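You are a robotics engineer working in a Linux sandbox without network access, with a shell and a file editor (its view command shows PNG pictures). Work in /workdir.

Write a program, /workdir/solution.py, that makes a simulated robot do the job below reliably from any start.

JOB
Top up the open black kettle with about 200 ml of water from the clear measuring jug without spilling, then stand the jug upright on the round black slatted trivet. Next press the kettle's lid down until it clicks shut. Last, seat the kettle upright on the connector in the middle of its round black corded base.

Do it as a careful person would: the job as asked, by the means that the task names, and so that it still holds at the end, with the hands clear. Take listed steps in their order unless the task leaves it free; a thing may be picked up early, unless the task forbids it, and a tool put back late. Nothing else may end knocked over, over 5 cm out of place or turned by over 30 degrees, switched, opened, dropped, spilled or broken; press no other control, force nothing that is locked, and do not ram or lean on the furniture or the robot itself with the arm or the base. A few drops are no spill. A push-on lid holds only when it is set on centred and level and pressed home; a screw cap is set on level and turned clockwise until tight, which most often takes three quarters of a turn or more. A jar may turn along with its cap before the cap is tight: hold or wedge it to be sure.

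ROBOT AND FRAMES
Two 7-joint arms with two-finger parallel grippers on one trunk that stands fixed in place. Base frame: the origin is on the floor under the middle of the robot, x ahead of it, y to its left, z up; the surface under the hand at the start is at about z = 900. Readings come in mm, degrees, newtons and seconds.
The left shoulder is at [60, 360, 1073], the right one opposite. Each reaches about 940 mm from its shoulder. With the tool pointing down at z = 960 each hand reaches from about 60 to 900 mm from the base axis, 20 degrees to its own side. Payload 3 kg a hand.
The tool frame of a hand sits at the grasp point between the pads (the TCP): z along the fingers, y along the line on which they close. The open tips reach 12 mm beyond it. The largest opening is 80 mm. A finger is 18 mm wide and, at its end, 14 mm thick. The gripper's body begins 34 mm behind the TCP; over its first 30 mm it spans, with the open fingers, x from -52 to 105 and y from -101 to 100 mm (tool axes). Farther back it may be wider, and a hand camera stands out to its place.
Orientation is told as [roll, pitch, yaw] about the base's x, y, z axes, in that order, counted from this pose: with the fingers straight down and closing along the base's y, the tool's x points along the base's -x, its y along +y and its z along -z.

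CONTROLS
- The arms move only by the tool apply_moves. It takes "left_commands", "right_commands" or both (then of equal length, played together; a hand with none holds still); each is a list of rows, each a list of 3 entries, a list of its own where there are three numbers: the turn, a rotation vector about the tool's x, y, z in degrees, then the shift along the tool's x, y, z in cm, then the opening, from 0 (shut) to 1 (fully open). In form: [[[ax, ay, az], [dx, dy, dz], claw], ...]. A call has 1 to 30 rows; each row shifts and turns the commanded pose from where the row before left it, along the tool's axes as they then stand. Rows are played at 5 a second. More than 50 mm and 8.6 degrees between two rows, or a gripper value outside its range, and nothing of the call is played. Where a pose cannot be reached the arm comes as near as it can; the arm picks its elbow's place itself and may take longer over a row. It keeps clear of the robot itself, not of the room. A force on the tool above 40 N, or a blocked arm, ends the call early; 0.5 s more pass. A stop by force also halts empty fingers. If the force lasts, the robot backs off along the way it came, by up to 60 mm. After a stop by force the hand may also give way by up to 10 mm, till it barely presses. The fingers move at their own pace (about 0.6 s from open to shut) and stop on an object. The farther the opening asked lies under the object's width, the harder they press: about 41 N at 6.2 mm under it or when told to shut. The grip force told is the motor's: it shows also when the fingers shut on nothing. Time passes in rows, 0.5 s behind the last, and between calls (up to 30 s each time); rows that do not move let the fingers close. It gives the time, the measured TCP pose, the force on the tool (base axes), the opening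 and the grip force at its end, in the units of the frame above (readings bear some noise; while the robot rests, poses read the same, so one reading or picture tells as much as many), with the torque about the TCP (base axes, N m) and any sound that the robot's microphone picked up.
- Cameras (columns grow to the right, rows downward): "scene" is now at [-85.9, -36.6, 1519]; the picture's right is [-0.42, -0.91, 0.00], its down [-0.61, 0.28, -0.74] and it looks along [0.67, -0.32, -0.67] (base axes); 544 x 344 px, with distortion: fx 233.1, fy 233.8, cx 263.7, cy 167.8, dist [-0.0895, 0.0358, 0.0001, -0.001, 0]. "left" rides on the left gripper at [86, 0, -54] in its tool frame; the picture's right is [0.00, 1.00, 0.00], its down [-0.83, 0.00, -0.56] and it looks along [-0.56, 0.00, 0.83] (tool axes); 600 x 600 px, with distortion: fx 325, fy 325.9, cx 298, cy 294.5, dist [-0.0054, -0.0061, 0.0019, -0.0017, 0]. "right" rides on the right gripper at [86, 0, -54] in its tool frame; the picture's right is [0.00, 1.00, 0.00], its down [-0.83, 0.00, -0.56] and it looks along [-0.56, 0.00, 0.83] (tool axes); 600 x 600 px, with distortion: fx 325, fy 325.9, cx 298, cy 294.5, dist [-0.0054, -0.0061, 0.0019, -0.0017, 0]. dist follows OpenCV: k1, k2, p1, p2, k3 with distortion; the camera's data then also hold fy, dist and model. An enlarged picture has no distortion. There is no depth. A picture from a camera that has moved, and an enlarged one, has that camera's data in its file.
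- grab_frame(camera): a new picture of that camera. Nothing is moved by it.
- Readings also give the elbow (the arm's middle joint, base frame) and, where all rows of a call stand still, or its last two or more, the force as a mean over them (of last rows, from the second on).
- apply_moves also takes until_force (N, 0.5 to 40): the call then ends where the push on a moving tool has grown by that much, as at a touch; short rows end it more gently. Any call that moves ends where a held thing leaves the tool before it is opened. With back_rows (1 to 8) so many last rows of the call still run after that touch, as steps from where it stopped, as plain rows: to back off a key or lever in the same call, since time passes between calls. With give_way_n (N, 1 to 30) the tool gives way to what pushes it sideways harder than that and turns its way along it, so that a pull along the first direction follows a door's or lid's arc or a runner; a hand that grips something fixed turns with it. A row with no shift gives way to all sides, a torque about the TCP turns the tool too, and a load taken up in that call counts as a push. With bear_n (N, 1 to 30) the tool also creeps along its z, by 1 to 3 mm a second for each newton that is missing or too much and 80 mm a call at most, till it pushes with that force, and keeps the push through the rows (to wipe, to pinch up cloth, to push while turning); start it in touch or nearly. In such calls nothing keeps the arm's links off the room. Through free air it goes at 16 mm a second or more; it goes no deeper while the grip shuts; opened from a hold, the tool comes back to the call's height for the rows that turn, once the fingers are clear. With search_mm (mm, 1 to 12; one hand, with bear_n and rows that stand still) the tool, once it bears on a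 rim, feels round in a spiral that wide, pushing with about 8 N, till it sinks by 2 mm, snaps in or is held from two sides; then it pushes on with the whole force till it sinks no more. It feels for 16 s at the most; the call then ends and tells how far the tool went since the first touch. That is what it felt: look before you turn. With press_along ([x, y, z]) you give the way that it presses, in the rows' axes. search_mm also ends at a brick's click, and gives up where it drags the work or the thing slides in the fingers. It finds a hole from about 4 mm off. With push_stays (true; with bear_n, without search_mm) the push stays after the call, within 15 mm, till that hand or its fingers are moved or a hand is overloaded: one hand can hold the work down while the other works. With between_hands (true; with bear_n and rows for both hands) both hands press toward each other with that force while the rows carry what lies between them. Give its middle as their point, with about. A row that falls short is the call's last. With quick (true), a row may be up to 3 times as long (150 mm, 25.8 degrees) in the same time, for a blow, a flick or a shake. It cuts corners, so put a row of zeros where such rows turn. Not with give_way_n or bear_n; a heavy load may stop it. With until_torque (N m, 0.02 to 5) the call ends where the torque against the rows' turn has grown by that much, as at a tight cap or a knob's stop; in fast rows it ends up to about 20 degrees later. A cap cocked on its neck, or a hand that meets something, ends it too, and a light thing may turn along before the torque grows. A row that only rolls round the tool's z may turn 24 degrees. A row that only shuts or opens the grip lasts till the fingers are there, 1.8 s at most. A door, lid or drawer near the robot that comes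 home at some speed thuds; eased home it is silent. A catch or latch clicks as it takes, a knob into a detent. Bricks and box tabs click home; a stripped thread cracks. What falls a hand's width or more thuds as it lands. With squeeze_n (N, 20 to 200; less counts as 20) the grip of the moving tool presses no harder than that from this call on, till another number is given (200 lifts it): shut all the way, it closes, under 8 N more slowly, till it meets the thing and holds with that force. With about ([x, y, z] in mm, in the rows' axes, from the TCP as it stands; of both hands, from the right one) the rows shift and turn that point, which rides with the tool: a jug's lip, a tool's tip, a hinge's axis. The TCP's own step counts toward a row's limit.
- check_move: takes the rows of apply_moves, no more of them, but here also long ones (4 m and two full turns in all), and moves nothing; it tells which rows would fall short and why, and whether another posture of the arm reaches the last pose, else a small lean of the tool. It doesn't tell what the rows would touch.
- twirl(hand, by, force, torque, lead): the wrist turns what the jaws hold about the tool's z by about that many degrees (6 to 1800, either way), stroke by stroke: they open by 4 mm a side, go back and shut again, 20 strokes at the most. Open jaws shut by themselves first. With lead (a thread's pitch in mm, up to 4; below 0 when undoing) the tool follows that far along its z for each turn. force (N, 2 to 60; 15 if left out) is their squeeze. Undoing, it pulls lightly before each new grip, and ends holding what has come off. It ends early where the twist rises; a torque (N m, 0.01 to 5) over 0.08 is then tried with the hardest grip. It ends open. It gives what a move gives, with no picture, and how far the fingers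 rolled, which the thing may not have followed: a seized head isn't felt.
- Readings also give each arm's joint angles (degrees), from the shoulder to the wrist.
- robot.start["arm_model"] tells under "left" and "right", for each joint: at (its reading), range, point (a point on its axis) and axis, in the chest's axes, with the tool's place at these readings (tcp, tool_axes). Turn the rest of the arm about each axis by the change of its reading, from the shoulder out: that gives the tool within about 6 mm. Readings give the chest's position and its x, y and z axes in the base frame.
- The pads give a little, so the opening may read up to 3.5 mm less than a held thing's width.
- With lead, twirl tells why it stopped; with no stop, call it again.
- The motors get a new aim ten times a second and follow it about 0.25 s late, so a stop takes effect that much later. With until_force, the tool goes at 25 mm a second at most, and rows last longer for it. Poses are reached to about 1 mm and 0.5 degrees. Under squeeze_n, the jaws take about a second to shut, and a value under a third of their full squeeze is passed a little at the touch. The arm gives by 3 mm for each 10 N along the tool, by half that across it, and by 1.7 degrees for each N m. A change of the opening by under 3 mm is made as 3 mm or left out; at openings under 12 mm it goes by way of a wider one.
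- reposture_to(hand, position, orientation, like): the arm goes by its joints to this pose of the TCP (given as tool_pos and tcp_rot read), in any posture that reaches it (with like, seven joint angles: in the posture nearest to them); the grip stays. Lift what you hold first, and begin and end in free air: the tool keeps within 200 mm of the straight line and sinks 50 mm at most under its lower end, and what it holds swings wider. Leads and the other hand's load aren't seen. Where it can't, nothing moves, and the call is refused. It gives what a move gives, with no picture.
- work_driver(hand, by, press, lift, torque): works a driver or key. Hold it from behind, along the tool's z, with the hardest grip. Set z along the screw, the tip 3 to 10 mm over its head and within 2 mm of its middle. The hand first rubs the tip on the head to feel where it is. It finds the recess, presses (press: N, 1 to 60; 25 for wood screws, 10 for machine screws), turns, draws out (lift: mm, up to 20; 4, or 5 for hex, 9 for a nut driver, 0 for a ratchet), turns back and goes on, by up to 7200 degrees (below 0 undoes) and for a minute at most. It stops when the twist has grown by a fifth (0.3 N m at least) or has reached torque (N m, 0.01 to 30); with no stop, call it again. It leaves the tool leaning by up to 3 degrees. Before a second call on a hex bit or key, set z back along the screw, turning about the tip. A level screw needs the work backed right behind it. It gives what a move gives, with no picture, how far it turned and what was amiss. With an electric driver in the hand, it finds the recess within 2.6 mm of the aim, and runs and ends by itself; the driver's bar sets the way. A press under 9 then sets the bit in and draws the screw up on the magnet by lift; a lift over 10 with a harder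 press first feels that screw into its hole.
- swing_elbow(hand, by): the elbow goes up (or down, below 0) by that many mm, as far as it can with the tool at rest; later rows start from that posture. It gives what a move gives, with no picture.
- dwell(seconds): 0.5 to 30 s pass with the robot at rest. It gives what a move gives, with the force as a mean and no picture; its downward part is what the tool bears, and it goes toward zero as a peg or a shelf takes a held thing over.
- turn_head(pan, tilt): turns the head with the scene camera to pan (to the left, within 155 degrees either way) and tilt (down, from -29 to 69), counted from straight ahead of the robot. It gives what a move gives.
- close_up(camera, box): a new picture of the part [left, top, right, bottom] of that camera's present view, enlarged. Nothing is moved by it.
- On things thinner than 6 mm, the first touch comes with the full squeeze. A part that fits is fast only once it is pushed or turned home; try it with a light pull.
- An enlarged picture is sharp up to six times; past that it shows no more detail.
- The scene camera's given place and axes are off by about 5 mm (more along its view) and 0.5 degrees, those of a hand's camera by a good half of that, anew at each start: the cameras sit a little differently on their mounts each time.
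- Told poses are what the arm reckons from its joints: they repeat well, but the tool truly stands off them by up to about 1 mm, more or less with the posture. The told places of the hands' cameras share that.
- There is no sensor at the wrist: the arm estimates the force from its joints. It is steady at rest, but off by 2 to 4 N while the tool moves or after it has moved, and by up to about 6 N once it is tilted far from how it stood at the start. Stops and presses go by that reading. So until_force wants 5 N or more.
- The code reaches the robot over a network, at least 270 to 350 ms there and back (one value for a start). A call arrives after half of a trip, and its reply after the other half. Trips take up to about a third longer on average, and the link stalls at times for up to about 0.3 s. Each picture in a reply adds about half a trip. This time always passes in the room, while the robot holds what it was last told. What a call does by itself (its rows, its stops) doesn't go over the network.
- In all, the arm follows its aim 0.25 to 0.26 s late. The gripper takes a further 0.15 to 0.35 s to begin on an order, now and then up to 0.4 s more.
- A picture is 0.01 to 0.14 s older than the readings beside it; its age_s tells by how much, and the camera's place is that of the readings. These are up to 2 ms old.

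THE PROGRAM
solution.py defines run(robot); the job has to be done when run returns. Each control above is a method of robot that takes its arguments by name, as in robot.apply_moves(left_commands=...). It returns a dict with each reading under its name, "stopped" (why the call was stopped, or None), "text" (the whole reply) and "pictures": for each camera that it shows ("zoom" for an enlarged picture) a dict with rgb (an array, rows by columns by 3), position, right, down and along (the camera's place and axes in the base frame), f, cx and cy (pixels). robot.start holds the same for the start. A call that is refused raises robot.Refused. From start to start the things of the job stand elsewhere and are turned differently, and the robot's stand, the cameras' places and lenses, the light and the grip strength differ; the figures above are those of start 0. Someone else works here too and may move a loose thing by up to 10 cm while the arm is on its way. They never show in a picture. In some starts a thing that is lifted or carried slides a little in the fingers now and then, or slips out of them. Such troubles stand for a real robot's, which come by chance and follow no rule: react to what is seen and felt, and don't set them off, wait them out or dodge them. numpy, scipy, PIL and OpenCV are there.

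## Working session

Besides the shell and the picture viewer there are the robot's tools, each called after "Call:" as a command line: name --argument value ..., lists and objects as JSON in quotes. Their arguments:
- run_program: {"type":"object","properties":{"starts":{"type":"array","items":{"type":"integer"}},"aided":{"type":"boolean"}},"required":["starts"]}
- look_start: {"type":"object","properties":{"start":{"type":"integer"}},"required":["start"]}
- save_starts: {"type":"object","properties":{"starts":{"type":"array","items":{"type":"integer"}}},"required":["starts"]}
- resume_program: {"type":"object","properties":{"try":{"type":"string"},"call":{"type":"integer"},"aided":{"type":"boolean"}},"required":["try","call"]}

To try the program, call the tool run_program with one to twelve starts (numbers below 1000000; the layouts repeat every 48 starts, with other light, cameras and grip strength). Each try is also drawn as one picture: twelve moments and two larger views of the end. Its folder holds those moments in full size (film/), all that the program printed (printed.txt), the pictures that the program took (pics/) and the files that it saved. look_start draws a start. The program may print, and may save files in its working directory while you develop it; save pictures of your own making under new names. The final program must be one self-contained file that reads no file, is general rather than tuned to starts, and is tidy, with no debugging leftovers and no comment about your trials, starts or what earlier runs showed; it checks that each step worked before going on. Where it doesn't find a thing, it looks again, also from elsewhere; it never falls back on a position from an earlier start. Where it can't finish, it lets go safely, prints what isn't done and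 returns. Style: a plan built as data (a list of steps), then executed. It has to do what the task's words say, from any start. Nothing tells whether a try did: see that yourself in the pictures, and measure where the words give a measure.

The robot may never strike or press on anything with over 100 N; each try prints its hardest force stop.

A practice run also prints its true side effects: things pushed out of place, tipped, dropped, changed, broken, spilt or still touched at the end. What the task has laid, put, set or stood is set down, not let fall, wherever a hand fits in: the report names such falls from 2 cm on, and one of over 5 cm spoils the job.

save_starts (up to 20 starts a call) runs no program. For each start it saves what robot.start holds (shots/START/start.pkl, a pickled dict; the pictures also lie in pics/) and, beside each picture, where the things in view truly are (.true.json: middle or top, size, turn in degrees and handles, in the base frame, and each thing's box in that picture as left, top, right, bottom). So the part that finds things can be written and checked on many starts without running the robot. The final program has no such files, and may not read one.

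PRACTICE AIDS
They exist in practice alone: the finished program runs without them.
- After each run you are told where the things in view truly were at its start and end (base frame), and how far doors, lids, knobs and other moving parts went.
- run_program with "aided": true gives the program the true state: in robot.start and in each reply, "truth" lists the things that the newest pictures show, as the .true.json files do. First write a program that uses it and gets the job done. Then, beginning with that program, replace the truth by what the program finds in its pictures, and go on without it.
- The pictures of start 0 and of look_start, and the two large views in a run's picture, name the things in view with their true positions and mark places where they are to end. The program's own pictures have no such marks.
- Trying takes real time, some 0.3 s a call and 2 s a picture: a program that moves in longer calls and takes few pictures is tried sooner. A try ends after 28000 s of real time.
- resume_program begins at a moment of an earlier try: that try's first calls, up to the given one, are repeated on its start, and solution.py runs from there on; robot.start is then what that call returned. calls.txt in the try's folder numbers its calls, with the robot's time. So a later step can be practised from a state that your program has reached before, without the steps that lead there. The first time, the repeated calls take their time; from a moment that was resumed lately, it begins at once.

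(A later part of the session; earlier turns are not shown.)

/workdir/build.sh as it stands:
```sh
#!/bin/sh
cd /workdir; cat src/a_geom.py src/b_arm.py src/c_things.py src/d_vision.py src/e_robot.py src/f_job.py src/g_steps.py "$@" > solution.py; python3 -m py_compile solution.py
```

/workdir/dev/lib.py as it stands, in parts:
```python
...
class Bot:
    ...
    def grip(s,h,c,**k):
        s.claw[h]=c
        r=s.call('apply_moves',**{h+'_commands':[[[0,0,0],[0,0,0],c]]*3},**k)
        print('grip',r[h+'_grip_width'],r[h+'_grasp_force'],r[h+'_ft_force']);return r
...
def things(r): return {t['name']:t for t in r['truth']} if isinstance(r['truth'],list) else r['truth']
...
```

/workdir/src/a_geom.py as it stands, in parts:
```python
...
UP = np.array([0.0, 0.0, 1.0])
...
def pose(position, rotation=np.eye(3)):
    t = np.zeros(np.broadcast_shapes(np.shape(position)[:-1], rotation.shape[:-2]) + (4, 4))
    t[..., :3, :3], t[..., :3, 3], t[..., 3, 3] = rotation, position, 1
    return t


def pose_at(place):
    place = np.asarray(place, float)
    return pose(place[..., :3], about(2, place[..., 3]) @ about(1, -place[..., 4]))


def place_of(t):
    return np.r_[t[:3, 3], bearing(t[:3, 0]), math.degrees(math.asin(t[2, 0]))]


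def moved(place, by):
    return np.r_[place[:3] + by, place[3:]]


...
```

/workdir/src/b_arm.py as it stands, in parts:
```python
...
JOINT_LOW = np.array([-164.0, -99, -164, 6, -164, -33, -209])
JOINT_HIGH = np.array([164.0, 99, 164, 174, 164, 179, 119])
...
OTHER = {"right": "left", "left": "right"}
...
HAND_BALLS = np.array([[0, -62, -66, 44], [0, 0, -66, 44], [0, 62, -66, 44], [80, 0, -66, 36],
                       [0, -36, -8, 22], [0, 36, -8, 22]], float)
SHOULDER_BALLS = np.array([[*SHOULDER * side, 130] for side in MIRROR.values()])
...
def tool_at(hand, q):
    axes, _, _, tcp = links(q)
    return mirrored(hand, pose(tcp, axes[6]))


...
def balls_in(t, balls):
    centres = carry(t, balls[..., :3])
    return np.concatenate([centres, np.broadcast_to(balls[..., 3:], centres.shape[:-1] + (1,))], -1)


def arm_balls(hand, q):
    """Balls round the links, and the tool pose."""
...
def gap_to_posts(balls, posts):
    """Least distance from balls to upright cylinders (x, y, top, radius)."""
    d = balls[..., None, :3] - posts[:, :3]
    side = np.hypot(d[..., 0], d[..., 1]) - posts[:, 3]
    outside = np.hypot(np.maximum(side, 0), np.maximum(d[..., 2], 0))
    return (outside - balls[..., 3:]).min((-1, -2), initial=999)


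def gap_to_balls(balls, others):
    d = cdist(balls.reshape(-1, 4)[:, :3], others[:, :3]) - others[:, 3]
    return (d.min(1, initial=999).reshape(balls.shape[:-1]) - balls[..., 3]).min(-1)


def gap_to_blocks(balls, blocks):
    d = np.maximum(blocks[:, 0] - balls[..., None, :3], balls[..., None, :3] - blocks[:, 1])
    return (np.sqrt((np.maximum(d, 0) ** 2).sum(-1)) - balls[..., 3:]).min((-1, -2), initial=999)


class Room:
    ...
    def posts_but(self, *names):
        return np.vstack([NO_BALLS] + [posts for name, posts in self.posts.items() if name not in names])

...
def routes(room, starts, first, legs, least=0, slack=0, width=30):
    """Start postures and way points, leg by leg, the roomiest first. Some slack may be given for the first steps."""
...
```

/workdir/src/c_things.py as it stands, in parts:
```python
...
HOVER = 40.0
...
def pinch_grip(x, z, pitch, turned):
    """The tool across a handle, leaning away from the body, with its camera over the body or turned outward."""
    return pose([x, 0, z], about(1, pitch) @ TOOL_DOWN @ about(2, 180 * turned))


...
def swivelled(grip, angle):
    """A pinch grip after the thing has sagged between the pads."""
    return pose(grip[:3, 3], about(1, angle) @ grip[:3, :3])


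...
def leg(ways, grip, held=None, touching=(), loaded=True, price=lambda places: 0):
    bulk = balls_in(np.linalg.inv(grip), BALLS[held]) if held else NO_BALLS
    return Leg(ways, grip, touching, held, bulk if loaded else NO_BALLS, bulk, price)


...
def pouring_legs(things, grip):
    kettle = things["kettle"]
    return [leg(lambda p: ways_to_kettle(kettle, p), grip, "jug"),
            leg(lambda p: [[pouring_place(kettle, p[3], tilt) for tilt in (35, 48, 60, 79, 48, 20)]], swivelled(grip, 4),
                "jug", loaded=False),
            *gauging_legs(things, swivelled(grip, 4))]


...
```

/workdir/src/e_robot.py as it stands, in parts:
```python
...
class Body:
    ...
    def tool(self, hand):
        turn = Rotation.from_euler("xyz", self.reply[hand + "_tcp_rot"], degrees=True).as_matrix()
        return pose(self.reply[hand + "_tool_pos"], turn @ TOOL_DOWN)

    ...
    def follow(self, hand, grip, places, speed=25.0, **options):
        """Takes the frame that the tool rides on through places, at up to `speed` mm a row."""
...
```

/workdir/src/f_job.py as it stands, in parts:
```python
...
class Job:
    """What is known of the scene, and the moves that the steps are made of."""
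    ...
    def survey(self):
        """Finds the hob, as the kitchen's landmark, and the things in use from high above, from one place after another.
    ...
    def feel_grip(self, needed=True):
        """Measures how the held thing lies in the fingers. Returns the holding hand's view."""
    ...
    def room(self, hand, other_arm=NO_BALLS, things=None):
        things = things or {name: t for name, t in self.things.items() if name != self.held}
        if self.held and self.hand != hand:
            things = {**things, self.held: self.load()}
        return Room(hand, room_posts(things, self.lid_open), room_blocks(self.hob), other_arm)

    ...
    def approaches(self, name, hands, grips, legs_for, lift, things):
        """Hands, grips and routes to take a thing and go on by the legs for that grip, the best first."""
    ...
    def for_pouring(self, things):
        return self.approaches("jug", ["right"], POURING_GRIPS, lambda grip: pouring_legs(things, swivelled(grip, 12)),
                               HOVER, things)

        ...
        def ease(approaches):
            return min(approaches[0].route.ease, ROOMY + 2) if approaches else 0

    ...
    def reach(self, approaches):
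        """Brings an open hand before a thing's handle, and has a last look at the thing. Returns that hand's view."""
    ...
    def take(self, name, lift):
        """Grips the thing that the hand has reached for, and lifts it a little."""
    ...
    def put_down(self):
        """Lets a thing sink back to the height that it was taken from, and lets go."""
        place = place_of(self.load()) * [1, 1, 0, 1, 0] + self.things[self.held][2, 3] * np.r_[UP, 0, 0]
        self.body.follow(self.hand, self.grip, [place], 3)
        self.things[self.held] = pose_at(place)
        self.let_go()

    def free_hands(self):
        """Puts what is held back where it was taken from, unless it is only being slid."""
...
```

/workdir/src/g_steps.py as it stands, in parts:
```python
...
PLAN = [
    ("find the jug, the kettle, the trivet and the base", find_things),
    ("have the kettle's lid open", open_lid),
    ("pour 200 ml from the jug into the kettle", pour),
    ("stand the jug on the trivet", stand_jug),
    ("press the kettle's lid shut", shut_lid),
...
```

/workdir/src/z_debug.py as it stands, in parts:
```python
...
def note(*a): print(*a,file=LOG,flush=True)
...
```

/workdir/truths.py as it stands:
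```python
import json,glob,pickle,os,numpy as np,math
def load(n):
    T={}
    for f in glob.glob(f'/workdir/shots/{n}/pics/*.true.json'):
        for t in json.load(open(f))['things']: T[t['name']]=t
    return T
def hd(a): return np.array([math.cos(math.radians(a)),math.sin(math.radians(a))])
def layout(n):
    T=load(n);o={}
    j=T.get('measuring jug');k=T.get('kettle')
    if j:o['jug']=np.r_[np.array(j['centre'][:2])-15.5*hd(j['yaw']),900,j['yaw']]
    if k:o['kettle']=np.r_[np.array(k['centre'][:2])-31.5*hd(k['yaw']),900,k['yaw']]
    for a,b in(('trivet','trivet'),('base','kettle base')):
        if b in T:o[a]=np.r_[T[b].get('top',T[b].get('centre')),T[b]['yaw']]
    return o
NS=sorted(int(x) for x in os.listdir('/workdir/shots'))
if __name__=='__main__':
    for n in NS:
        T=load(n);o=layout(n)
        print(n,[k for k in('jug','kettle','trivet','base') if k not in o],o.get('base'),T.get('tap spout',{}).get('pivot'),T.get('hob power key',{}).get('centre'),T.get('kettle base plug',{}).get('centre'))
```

View /workdir/v/m.png

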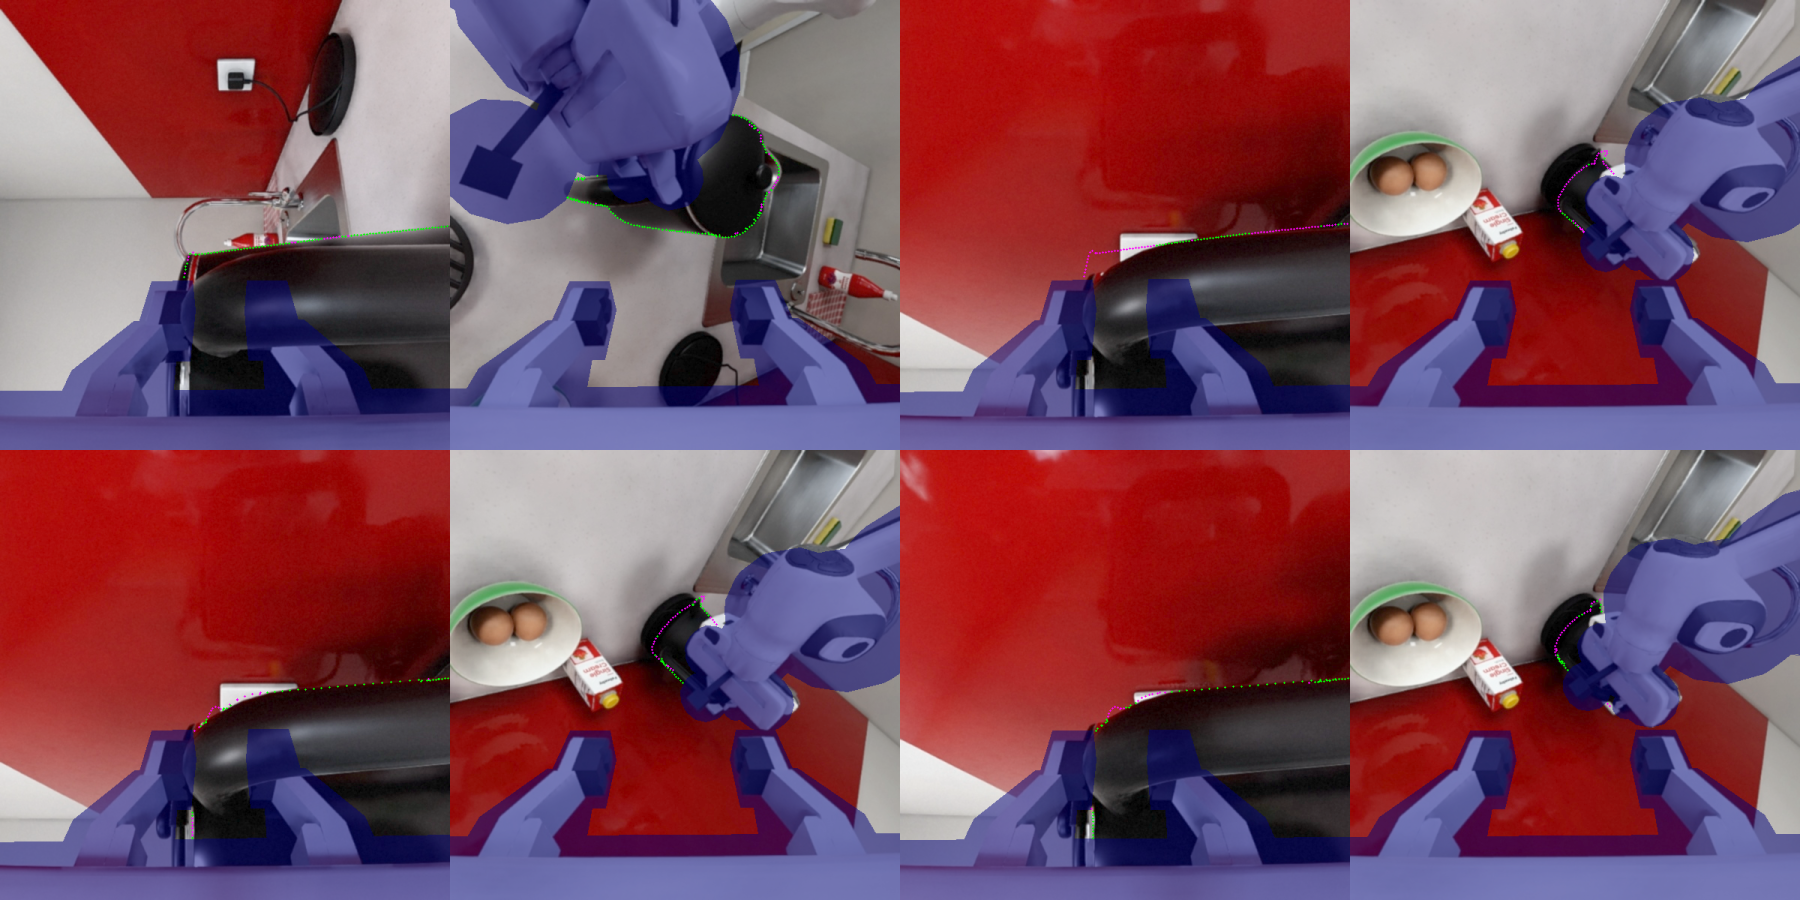

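```bash
cd /workdir && cat > src/x5.py <<'E'

def trial(job):
    for k in range(10):
        pitch=(15,35)[k%2];note('---- pitch',pitch)
        try:
            job.reach(job.approaches("jug",list(OTHER),[pinch_grip(77,129,pitch,False)],lambda g:[],HOVER,job.things))
            home=job.things['jug'];job.take("jug",HOVER);job.feel_grip()
            job.body.follow(job.hand,job.grip,[moved(place_of(home),35*UP)],8);job.feel_grip()
            job.put_down()
        except Trouble as e:
            note('TROUBLE',e);job.free_hands();job.survey()
PLAN[1:]=[("trial",trial)]
ATTEMPTS=1
E
./build.sh src/x5.py src/z_debug.py
```

```text
(no output)
```

Call:
run_program --starts '[128,112]' --aided true

```text
start 128: the program ran to its end; ended at 350 s after 139 calls; force stops 0; side effects: none; picture: runs/040_start128/film.png
truly, at the start (base frame, mm): measuring jug middle [332.0, -204.0, 972.0], turned -11.0 degrees; kettle middle [291.0, 92.0, 998.0], turned 16.0 degrees; trivet top [585.0, -183.0, 918.0], turned 11.0 degrees; kettle lid middle [312.0, 98.0, 1156.0], turned to 81.8 degrees (shut 0.0, open 82.0); kettle base top [657.0, 235.0, 917.0], turned -2.0 degrees
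truly, at the end (base frame, mm): measuring jug middle [509.0, -260.0, 972.0], turned -1.0 degrees; kettle middle [291.0, 92.0, 998.0], turned 16.0 degrees; trivet top [616.0, -170.0, 918.0], turned 15.0 degrees; kettle lid middle [312.0, 98.0, 1156.0], turned to 81.8 degrees (shut 0.0, open 82.0); kettle base top [657.0, 235.0, 917.0], turned -2.0 degrees; trivet middle [616.0, -170.0, 909.0], turned 15.0 degrees; duck piece middle [695.0, -395.0, 925.0], turned -90.0 degrees; duck piece middle [671.0, -432.0, 920.0], turned -90.0 degrees; duck piece middle [634.0, -443.0, 924.0], turned -90.0 degrees; duck piece middle [656.0, -441.0, 920.0], turned -90.0 degrees; hob power key middle [474.0, -390.0, 905.0], slid to -0.0 (shut 0.0, open 2.0); duck piece middle [689.0, -475.0, 919.0], turned -90.0 degrees; duck piece middle [774.0, -441.0, 920.0], turned -90.0 degrees; duck piece middle [651.0, -504.0, 919.0], turned -90.0 degrees; minus key middle [474.0, -435.0, 905.0], slid to -0.0 (shut 0.0, open 2.0); duck piece middle [804.0, -440.0, 919.0], turned -90.0 degrees
truly, parts that move: kettle lid turns from 0 (shut) to 82 (open) degrees: 81.8 at the start, 81.8 to 81.8 on the way, 81.8 at the end; hob power key slides from 0 (shut) to 2 (open) mm: -0 at the start, -0 to -0 on the way, -0 at the end; minus key slides from 0 (shut) to 2 (open) mm: -0 at the start, -0 to -0 on the way, -0 at the end; plus key slides from 0 (shut) to 2 (open) mm: -0 at the start, -0 to -0 on the way, -0 at the end; left zone key slides from 0 (shut) to 2 (open) mm: -0 at the start, -0 to -0 on the way, -0 at the end; kettle switch turns from 0 (shut) to 14 (open) degrees: 0 at the start, 0 to 0 on the way, 0 at the end; top drawer unit drawer slides from 0 (shut) to 635 (open) mm: 0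 at the start, 0 to 0 on the way, 0 at the end
Trouble while trying to trial: the right hand fell short.
Trouble while trying to let go safely: the right hand fell short.
Not done: trial.

start 112: the program ran to its end; ended at 406 s after 165 calls; force stops 0; side effects: turner was pushed out of place; whisk was pushed out of place; picture: runs/040_start112/film.png
truly, at the start (base frame, mm): measuring jug middle [392.0, -387.0, 972.0], turned -68.0 degrees; kettle middle [376.0, -44.0, 998.0], turned 76.0 degrees; trivet top [602.0, -235.0, 918.0], turned -174.0 degrees; kettle lid middle [381.0, -22.0, 1156.0], turned to 81.8 degrees (shut 0.0, open 82.0); kettle base top [959.0, 292.0, 917.0], turned -121.0 degrees; hob power key middle [574.0, -440.0, 905.0], slid to -0.0 (shut 0.0, open 2.0); minus key middle [574.0, -485.0, 905.0], slid to -0.0 (shut 0.0, open 2.0)
truly, at the end (base frame, mm): measuring jug middle [497.0, -629.0, 972.0], turned -69.0 degrees; kettle middle [376.0, -44.0, 998.0], turned 76.0 degrees; trivet top [602.0, -235.0, 918.0], turned -174.0 degrees; kettle lid middle [381.0, -22.0, 1156.0], turned to 81.8 degrees (shut 0.0, open 82.0); kettle base top [959.0, 292.0, 917.0], turned -121.0 degrees; tap spout middle [712.0, 590.0, 1172.0], turned to 0.0 degrees (shut 0.0, open 60.0)
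truly, parts that move: kettle lid turns from 0 (shut) to 82 (open) degrees: 81.8 at the start, 81.8 to 81.8 on the way, 81.8 at the end; hob power key slides from 0 (shut) to 2 (open) mm: -0 at the start, -0 to -0 on the way, -0 at the end; minus key slides from 0 (shut) to 2 (open) mm: -0 at the start, -0 to -0 on the way, -0 at the end; plus key slides from 0 (shut) to 2 (open) mm: -0 at the start, -0 to -0 on the way, -0 at the end; left zone key slides from 0 (shut) to 2 (open) mm: -0 at the start, -0 to -0 on the way, -0 at the end; right zone key slides from 0 (shut) to 2 (open) mm: -0 at the start, -0 to -0 on the way, -0 at the end; middle zone key slides from 0 (shut) to 2 (open) mm: -0 at the start, -0 to -0 on the way, -0 at the end; top pan drawer unit pan drawer slides from 0 (shut) to 635 (open) mm: 0 at the start, 0 to 0 on the way, 0 at the end
Done.
```

```bash
cd /workdir; for s in 128 112; do echo "## $s"; grep -E 'pitch|took|in_hand|TROUBLE' runs/040_start$s/log.txt | sed 's/in_hand jug.*roll//; s/true.*//; s/ F .*//' | tr '\n' ' ' | sed 's/----/\n/g' | tr -s ' ' | cut -c1-170; done
```

```text
## 128

 pitch 15 took jug 21.9 20.8 -0.3 0.96 moved [ 0.2 -0. -0.9 0. -19. 0. ] 0.3 0.78 moved [ 0.9 -0. -1.5 -0. -37.3 0. ] 
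 pitch 35 took jug 21.9 21.2 0.2 0.80 moved [ 0.6 0. -1.6 0. -15.4 -0. ] -0.2 0.81 moved [ 2.5 -0. -2.6 -0. -31.6 -0. ] 
 pitch 15 took jug 21.9 21.3 -0.1 0.79 moved [ -1. 0. 1.8 0. -20. 0. ] -0.1 0.89 moved [ 2.4 -0. -2.2 0. -32.8 -0. ] 
 pitch 35 took jug 21.9 20.9 0.2 0.82 moved [ 1.6 0. -2.4 0. -16.1 0. ] -0.2 0.91 moved [ 3.5 0. -3.6 0. -32.8 0. ] 
 pitch 15 took jug 21.9 21.1 -0.1 0.76 moved [ -1.5 0. 1.4 0. -19.6 -0. ] 0.1 0.85 moved [ 2.3 0. -1.7 0. -31.4 0. ] 
 pitch 35 TROUBLE the jug is not where it was 
 pitch 15 took jug 21.9 20.6 -0.2 0.77 moved [ 2.5 0. -0.7 -0. -16.5 -0. ] 0.2 0.84 moved [ 1.5 0. -1.7 0. -31.1 -0. ] 
 pitch 35 took jug 21.9 20.8 -0.1 0.64 moved [ -0.2 -0. 1.1 -0. -18.3 0. ] -0.1 0.81 moved [ 2.9 -0. -0.3 0. -31. -0. ] TROUBLE the right hand fell short TROUBLE the righ
## 112

 pitch 15 took jug 22.0 19.9 0.1 0.90 moved [ 0.5 -0. -1.4 0. -17. -0. ] 0.2 0.84 moved [ 1.5 -0. -2. 0. -32.5 -0. ] 
 pitch 35 took jug 22.0 19.6 0.1 0.84 moved [ 2.1 -0. 1. -0. -15.4 -0. ] -0.4 0.78 moved [ 3.3 0. 0.7 0. -29.1 0. ] 
 pitch 15 took jug 22.0 20.2 0.0 0.79 moved [ 1.9 -0. 1.3 0. -18.5 0. ] -0.1 0.83 moved [ 2.3 0. -1.5 0. -34.4 -0. ] 
 pitch 35 took jug 22.0 19.9 0.0 0.83 moved [ 2. -0. 1.2 -0. -16.4 -0. ] -0.1 0.82 moved [ 3.1 0. 0.1 -0. -30. -0. ] 
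 pitch 15 took jug 22.0 19.6 0.1 0.73 moved [ 0.6 0. -1.2 0. -18.5 -0. ] 0.0 0.76 moved [ 2.1 -0. -1.4 -0. -34.6 0. ] 
 pitch 35 took jug 22.0 20.1 -0.1 0.78 moved [ 2.2 0. -1.1 0. -17.1 0. ] -0.1 0.80 moved [ 3.3 0. -0.8 -0. -29.6 0. ] 
 pitch 15 took jug 22.0 20.3 -0.1 0.79 moved [ 0.4 0. -0.9 -0. -17.6 -0. ] 0.3 0.75 moved [ 2.4 0. -3.2 0. -33.8 0. ] 
 pitch 35 TROUBLE the jug is not where it was 
 pitch 15 took jug 22.0 20.3 0.0 0.62 moved [ 1. 0. -0.4 -0. -17.9 0. ] -0.3 0.78 moved [ 2.2 0. -0.7 0. -34.1 0. ] 
 pitch 35 TROUBLE the jug is not where it was 
```

```bash
cd /workdir && for s in 146 149; do grep -m8 'search' runs/039_start$s/log.txt | cut -c1-70; done; cat > /tmp/t.py <<'E'
exec(open('/workdir/V.py').read())
for f in('e_robot','f_job'): exec(open(f'/workdir/src/{f}.py').read())
class R: start={}
def mk(hob,jug,k,tr,b):
    j=Job(R);j.hob=np.r_[hob,900.];j.things={'jug':pose_at([*jug[:2],900,jug[2],0]),'kettle':pose_at([*k[:2],900,k[2],0]),'trivet':pose([*tr,900]),'base':pose([*b,900])};return j
for j in (mk((501,-400),(425.8,-388.4,87.3),(430.5,191.5,-145.3),(532,-110),(887,298)),mk((551,-400),(387.6,-333,-25.9),(486,164.3,-62.9),(703,-244),(939,284))):
    A=j.for_pouring(j.things);print([(round(a.route.ease,1),a.grip[2,2].round(2)) for a in A[:4]])
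    a=A[0];print(np.array(a.route.ways[2]),a.route.trail[0],a.route.trail[2][-1],a.route.trail[3][-1],a.route.trail[4][-1])
    q=a.route.trail[2][-1];tool=tool_at('right',q)
    for sag in (0,3,6,12,18,25):
        g=swivelled(a.grip,sag);j.held='jug';j.hand='right';room=j.room('right');legs=pouring_legs(j.things,g)
        slack=12-room.ease(q,legs[0].touching,'jug',legs[0].load,legs[0].bulk)
        print(sag,round(slack,1),[[round(r.ease,1) for r in routes(room,[q],place_of(tool@np.linalg.inv(g)),legs[:n],-4,slack)[:1]] for n in (1,2,3,5)])
E
python3 /tmp/t.py
```

```text
  search hob [ 502.  -401.8    0. ] 0.78 188 | [ 398.6 -402.    -0. ] 
  search open kettle [ 429.9  190.8 -145.6] 0.82 220 | [ 438.8  175.5 
  search jug [ 425.5 -388.4   88.4] 0.77 65 | [474.7 -59.1 -80.4] 0.35
  search trivet [ 531.3 -110.5   -0. ] 1.00 142 | [876.8 293.8   0. ] 
  search base [ 532.2 -109.   896.2    5.7] 0.91 144 | [884.6 296.6 90
  search jug [ 425.7 -388.4   88.1] 0.94 186 | [ 312.2 -423.3 -134. ] 
  search open kettle [ 430.5  191.6 -145.3] 0.80 223 | [ 432.8  187.2 
  search jug [ 426.4 -384.5   87.7] 0.83 65 | [ 504.  -431.6   60.3] 0
  search hob [ 550.4 -402.7    0. ] 0.79 182 | [ 666.2 -402.6   -0. ] 
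  search open kettle [486.  164.5 -62.9] 0.93 335 | [504.6 172.7 -73.1
  search jug [ 387.7 -333.5  -22.2] 0.97 69 | [ 595.6 -253.1   92.6] 0
  search trivet [ 702.8 -245.4   -0. ] 0.99 109 | [933.  279.6  -0. ] 
  search base [ 704.5 -244.8  898.5    5.9] 0.94 111 | [941.7 281.3 90
  search jug [ 387.6 -333.   -23.9] 0.88 178 | [ 383.4 -215.2  124.3] 
  search open kettle [486.1 164.3 -62.9] 0.90 333 | [504.5 172.6 -73. 
  search jug [ 404.9 -341.3  -27.2] 0.94 68 | [ 528.5 -352.5  -17.3] 0
[(np.float64(7.0), np.float64(-0.97)), (np.float64(7.0), np.float64(-0.97)), (np.float64(7.0), np.float64(-0.97)), (np.float64(7.0), np.float64(-0.97))]
[[ 425.8 -388.4 1103.3   87.3    0. ]
 [ 542.4   66.7 1103.3  -55.3   20. ]
 [ 542.4   66.7 1103.3  -55.3   20. ]] [[-109.3   42.   134.7  141.6  -40.3   84.2  -42.1]] [-111.    43.   133.   144.2  -42.5   82.1  -42.7] [-106.6  -24.4  128.5   67.9   25.9   97.    82.7] [-108.4  -23.8  129.5   68.4   29.2   97.2   82. ]
0 -14.8 [[np.float64(14.9)], [], [], []]
3 -14.8 [[np.float64(14.3)], [], [], []]
6 -14.8 [[np.float64(14.3)], [np.float64(7.3)], [np.float64(7.3)], [np.float64(7.3)]]
12 -14.8 [[np.float64(14.3)], [np.float64(7.0)], [np.float64(7.0)], [np.float64(7.0)]]
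18 -14.8 [[np.float64(14.3)], [np.float64(8.4)], [np.float64(8.4)], [np.float64(8.4)]]
25 -14.8 [[np.float64(14.3)], [], [], []]
[(np.float64(5.2), np.float64(-0.82)), (np.float64(5.2), np.float64(-0.82)), (np.float64(5.2), np.float64(-0.82)), (np.float64(5.2), np.float64(-0.82))]
[[ 387.6 -333.  1103.3  -25.9    0. ]
 [ 311.6  188.9 1103.3  177.1   20. ]
 [ 311.6  188.9 1103.3  177.1   20. ]] [[  6.9   0.4 -15.  115.4  10.3  97.9  16.1]] [  7.7  -4.9 -14.2 122.9  10.1  95.1  17.8] [ 48.2   2.   28.6  93.9 -27.9  80.4 -96.6] [ 49.2   1.4  28.5  95.4 -31.8  79.5 -94.6]
0 -36.1 [[np.float64(18.0)], [], [], []]
3 -36.1 [[np.float64(18.0)], [], [], []]
6 -36.1 [[np.float64(18.0)], [], [], []]
12 -36.1 [[np.float64(18.0)], [np.float64(5.4)], [np.float64(5.4)], [np.float64(5.4)]]
18 -36.1 [[np.float64(16.9)], [np.float64(10.0)], [np.float64(10.0)], [np.float64(10.0)]]
25 -36.1 [[np.float64(15.8)], [np.float64(15.5)], [np.float64(12.4)], [np.float64(11.9)]]
```

```bash
cd /workdir && sed -i 's/legs\[:n\],-4,slack)/legs[:n],-4,slack,120)/; s/^    A=j.for_pouring/    A=j.for_pouring/' /tmp/t.py && time python3 /tmp/t.py 2>&1 | sed 's/np.float64//g' | grep -E '^[0-9]'
```

```text
0 -14.8 [[(14.9)], [], [], []]
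3 -14.8 [[(14.3)], [], [], []]
6 -14.8 [[(14.3)], [(7.3)], [(7.3)], [(7.3)]]
12 -14.8 [[(14.3)], [(7.0)], [(7.0)], [(7.0)]]
18 -14.8 [[(14.3)], [(8.4)], [(8.4)], [(8.4)]]
25 -14.8 [[(14.3)], [], [], []]
0 -36.1 [[(18.0)], [], [], []]
3 -36.1 [[(18.0)], [], [], []]
6 -36.1 [[(18.0)], [], [], []]
12 -36.1 [[(18.0)], [(5.4)], [(5.4)], [(5.4)]]
18 -36.1 [[(16.9)], [(10.0)], [(10.0)], [(10.0)]]
25 -36.1 [[(15.8)], [(15.5)], [(12.4)], [(11.9)]]
real	0m12.383s
user	0m12.083s
sys	0m0.367s
```

```bash
cd /workdir && cat why.py | head -30; cat > /tmp/t2.py <<'E'
exec(open('/tmp/t.py').read().split('for j in (')[0])
def terms(room,q,leg):
    arm,tool=arm_balls(room.hand,q);hand=balls_in(tool,np.vstack([HAND_BALLS,leg.load]));both=np.concatenate([arm,hand],-2)
    T=dict(armpost=gap_to_posts(arm,room.posts_but(leg.held))-10,handpost=gap_to_posts(hand,room.posts_but(leg.held,*leg.touching)),blocks=gap_to_blocks(both,room.blocks),sh=gap_to_balls(hand,SHOULDER_BALLS),bulk=gap_to_balls(balls_in(np.linalg.inv(tool),arm[...,:6,:]),leg.bulk),counter=(arm[...,2]-arm[...,3]).min(-1)-920)
    T={k:v.min()/2 for k,v in T.items()};m=np.minimum(q-JOINT_LOW,JOINT_HIGH-q).min(0)-3;T['j%d'%m.argmin()]=m.min();T['elbow']=q[:,3].min()-28;T['jump']=45-abs(np.diff(q,axis=0)).max()
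    k=min(T,key=T.get);return k,round(float(T[k]))
for j in (mk((501,-400),(425.8,-388.4,87.3),(430.5,191.5,-145.3),(532,-110),(887,298)),mk((551,-400),(387.6,-333,-25.9),(486,164.3,-62.9),(703,-244),(939,284))):
    a=j.for_pouring(j.things)[0];q=a.route.trail[2][-1];tool=tool_at('right',q)
    for sag in (2,12):
        g=swivelled(a.grip,sag);j.held='jug';j.hand='right';room=j.room('right');legs=pouring_legs(j.things,g);seen={}
        for r in routes(room,[q],place_of(tool@np.linalg.inv(g)),legs[:2],-1e9,0,200):
            if r.ease>-80: seen.setdefault(round(r.place[3]),(round(float(r.ease)),terms(room,r.trail[1],legs[0]),terms(room,r.trail[2],legs[1])))
        print(sag,*sorted(seen.items()),sep='\n  ')
E
python3 /tmp/t2.py
```

```text
BN=['up1','up2','elb','f1','f2','f3','wr','fl','hb','h1','h2','h3','cam','t1','t2','L0','L1','L2','L3']
def why(room,q,touching=(),held=None,load=NO_BALLS):
    arm,tool=arm_balls(room.hand,q);hand=balls_in(tool,np.vstack([HAND_BALLS,load]));B=np.vstack([arm,hand]);o=[]
    for i,b in enumerate(B):
        b=b[None]
        for n,p in room.posts.items():
            if n!=held and not(i>8 and n in touching): o.append(((gap_to_posts(b,p)-10*(i<9))/2,BN[i],n))
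        for n,k in zip(['mast',*KITCHEN],room.blocks): o.append((gap_to_blocks(b,k[None])/2,BN[i],n))
        if i>8: o.append((gap_to_balls(b,SHOULDER_BALLS)/2,BN[i],'shoulder'))
        if i<15: o.append(((b[0,2]-b[0,3]-COUNTER-20*(i<9))/2,BN[i],'counter'))
    J=np.minimum(q-JOINT_LOW,JOINT_HIGH-q)-3;o+=[(J.min(),'q%d'%(J.argmin()+1),''),(q[3]-28,'stretch','')]
    e=min(o);return '%.0f %s %s'%e
def worst(room,route,legs):
    o=[]
    for t,l in zip(route.trail[1:],legs):
        e=room.ease(t,l.touching,l.held,l.load);i=e.argmin();o.append(why(room,t[i],l.touching,l.held,l.load)+'@%d/%d'%(i,len(t)))
    return o
2
  (-55, (-42, ('handpost', 14), ('elbow', -42)))
  (-40, (-8, ('elbow', 13), ('blocks', -8)))
  (305, (-53, ('j6', -34), ('j6', -53)))
  (320, (-60, ('j6', -59), ('j6', -60)))
12
  (-55, (7, ('handpost', 14), ('elbow', 7)))
  (-40, (-4, ('elbow', -1), ('blocks', -4)))
  (305, (-56, ('j6', -33), ('j6', -56)))
  (320, (-61, ('j6', -61), ('j6', -61)))
2
  (162, (-46, ('handpost', 12), ('elbow', -46)))
  (177, (-65, ('blocks', 2), ('jump', -23)))
12
  (147, (-34, ('elbow', -34), ('elbow', -34)))
  (162, (5, ('handpost', 11), ('elbow', 5)))
  (177, (5, ('handpost', 15), ('elbow', 5)))
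```

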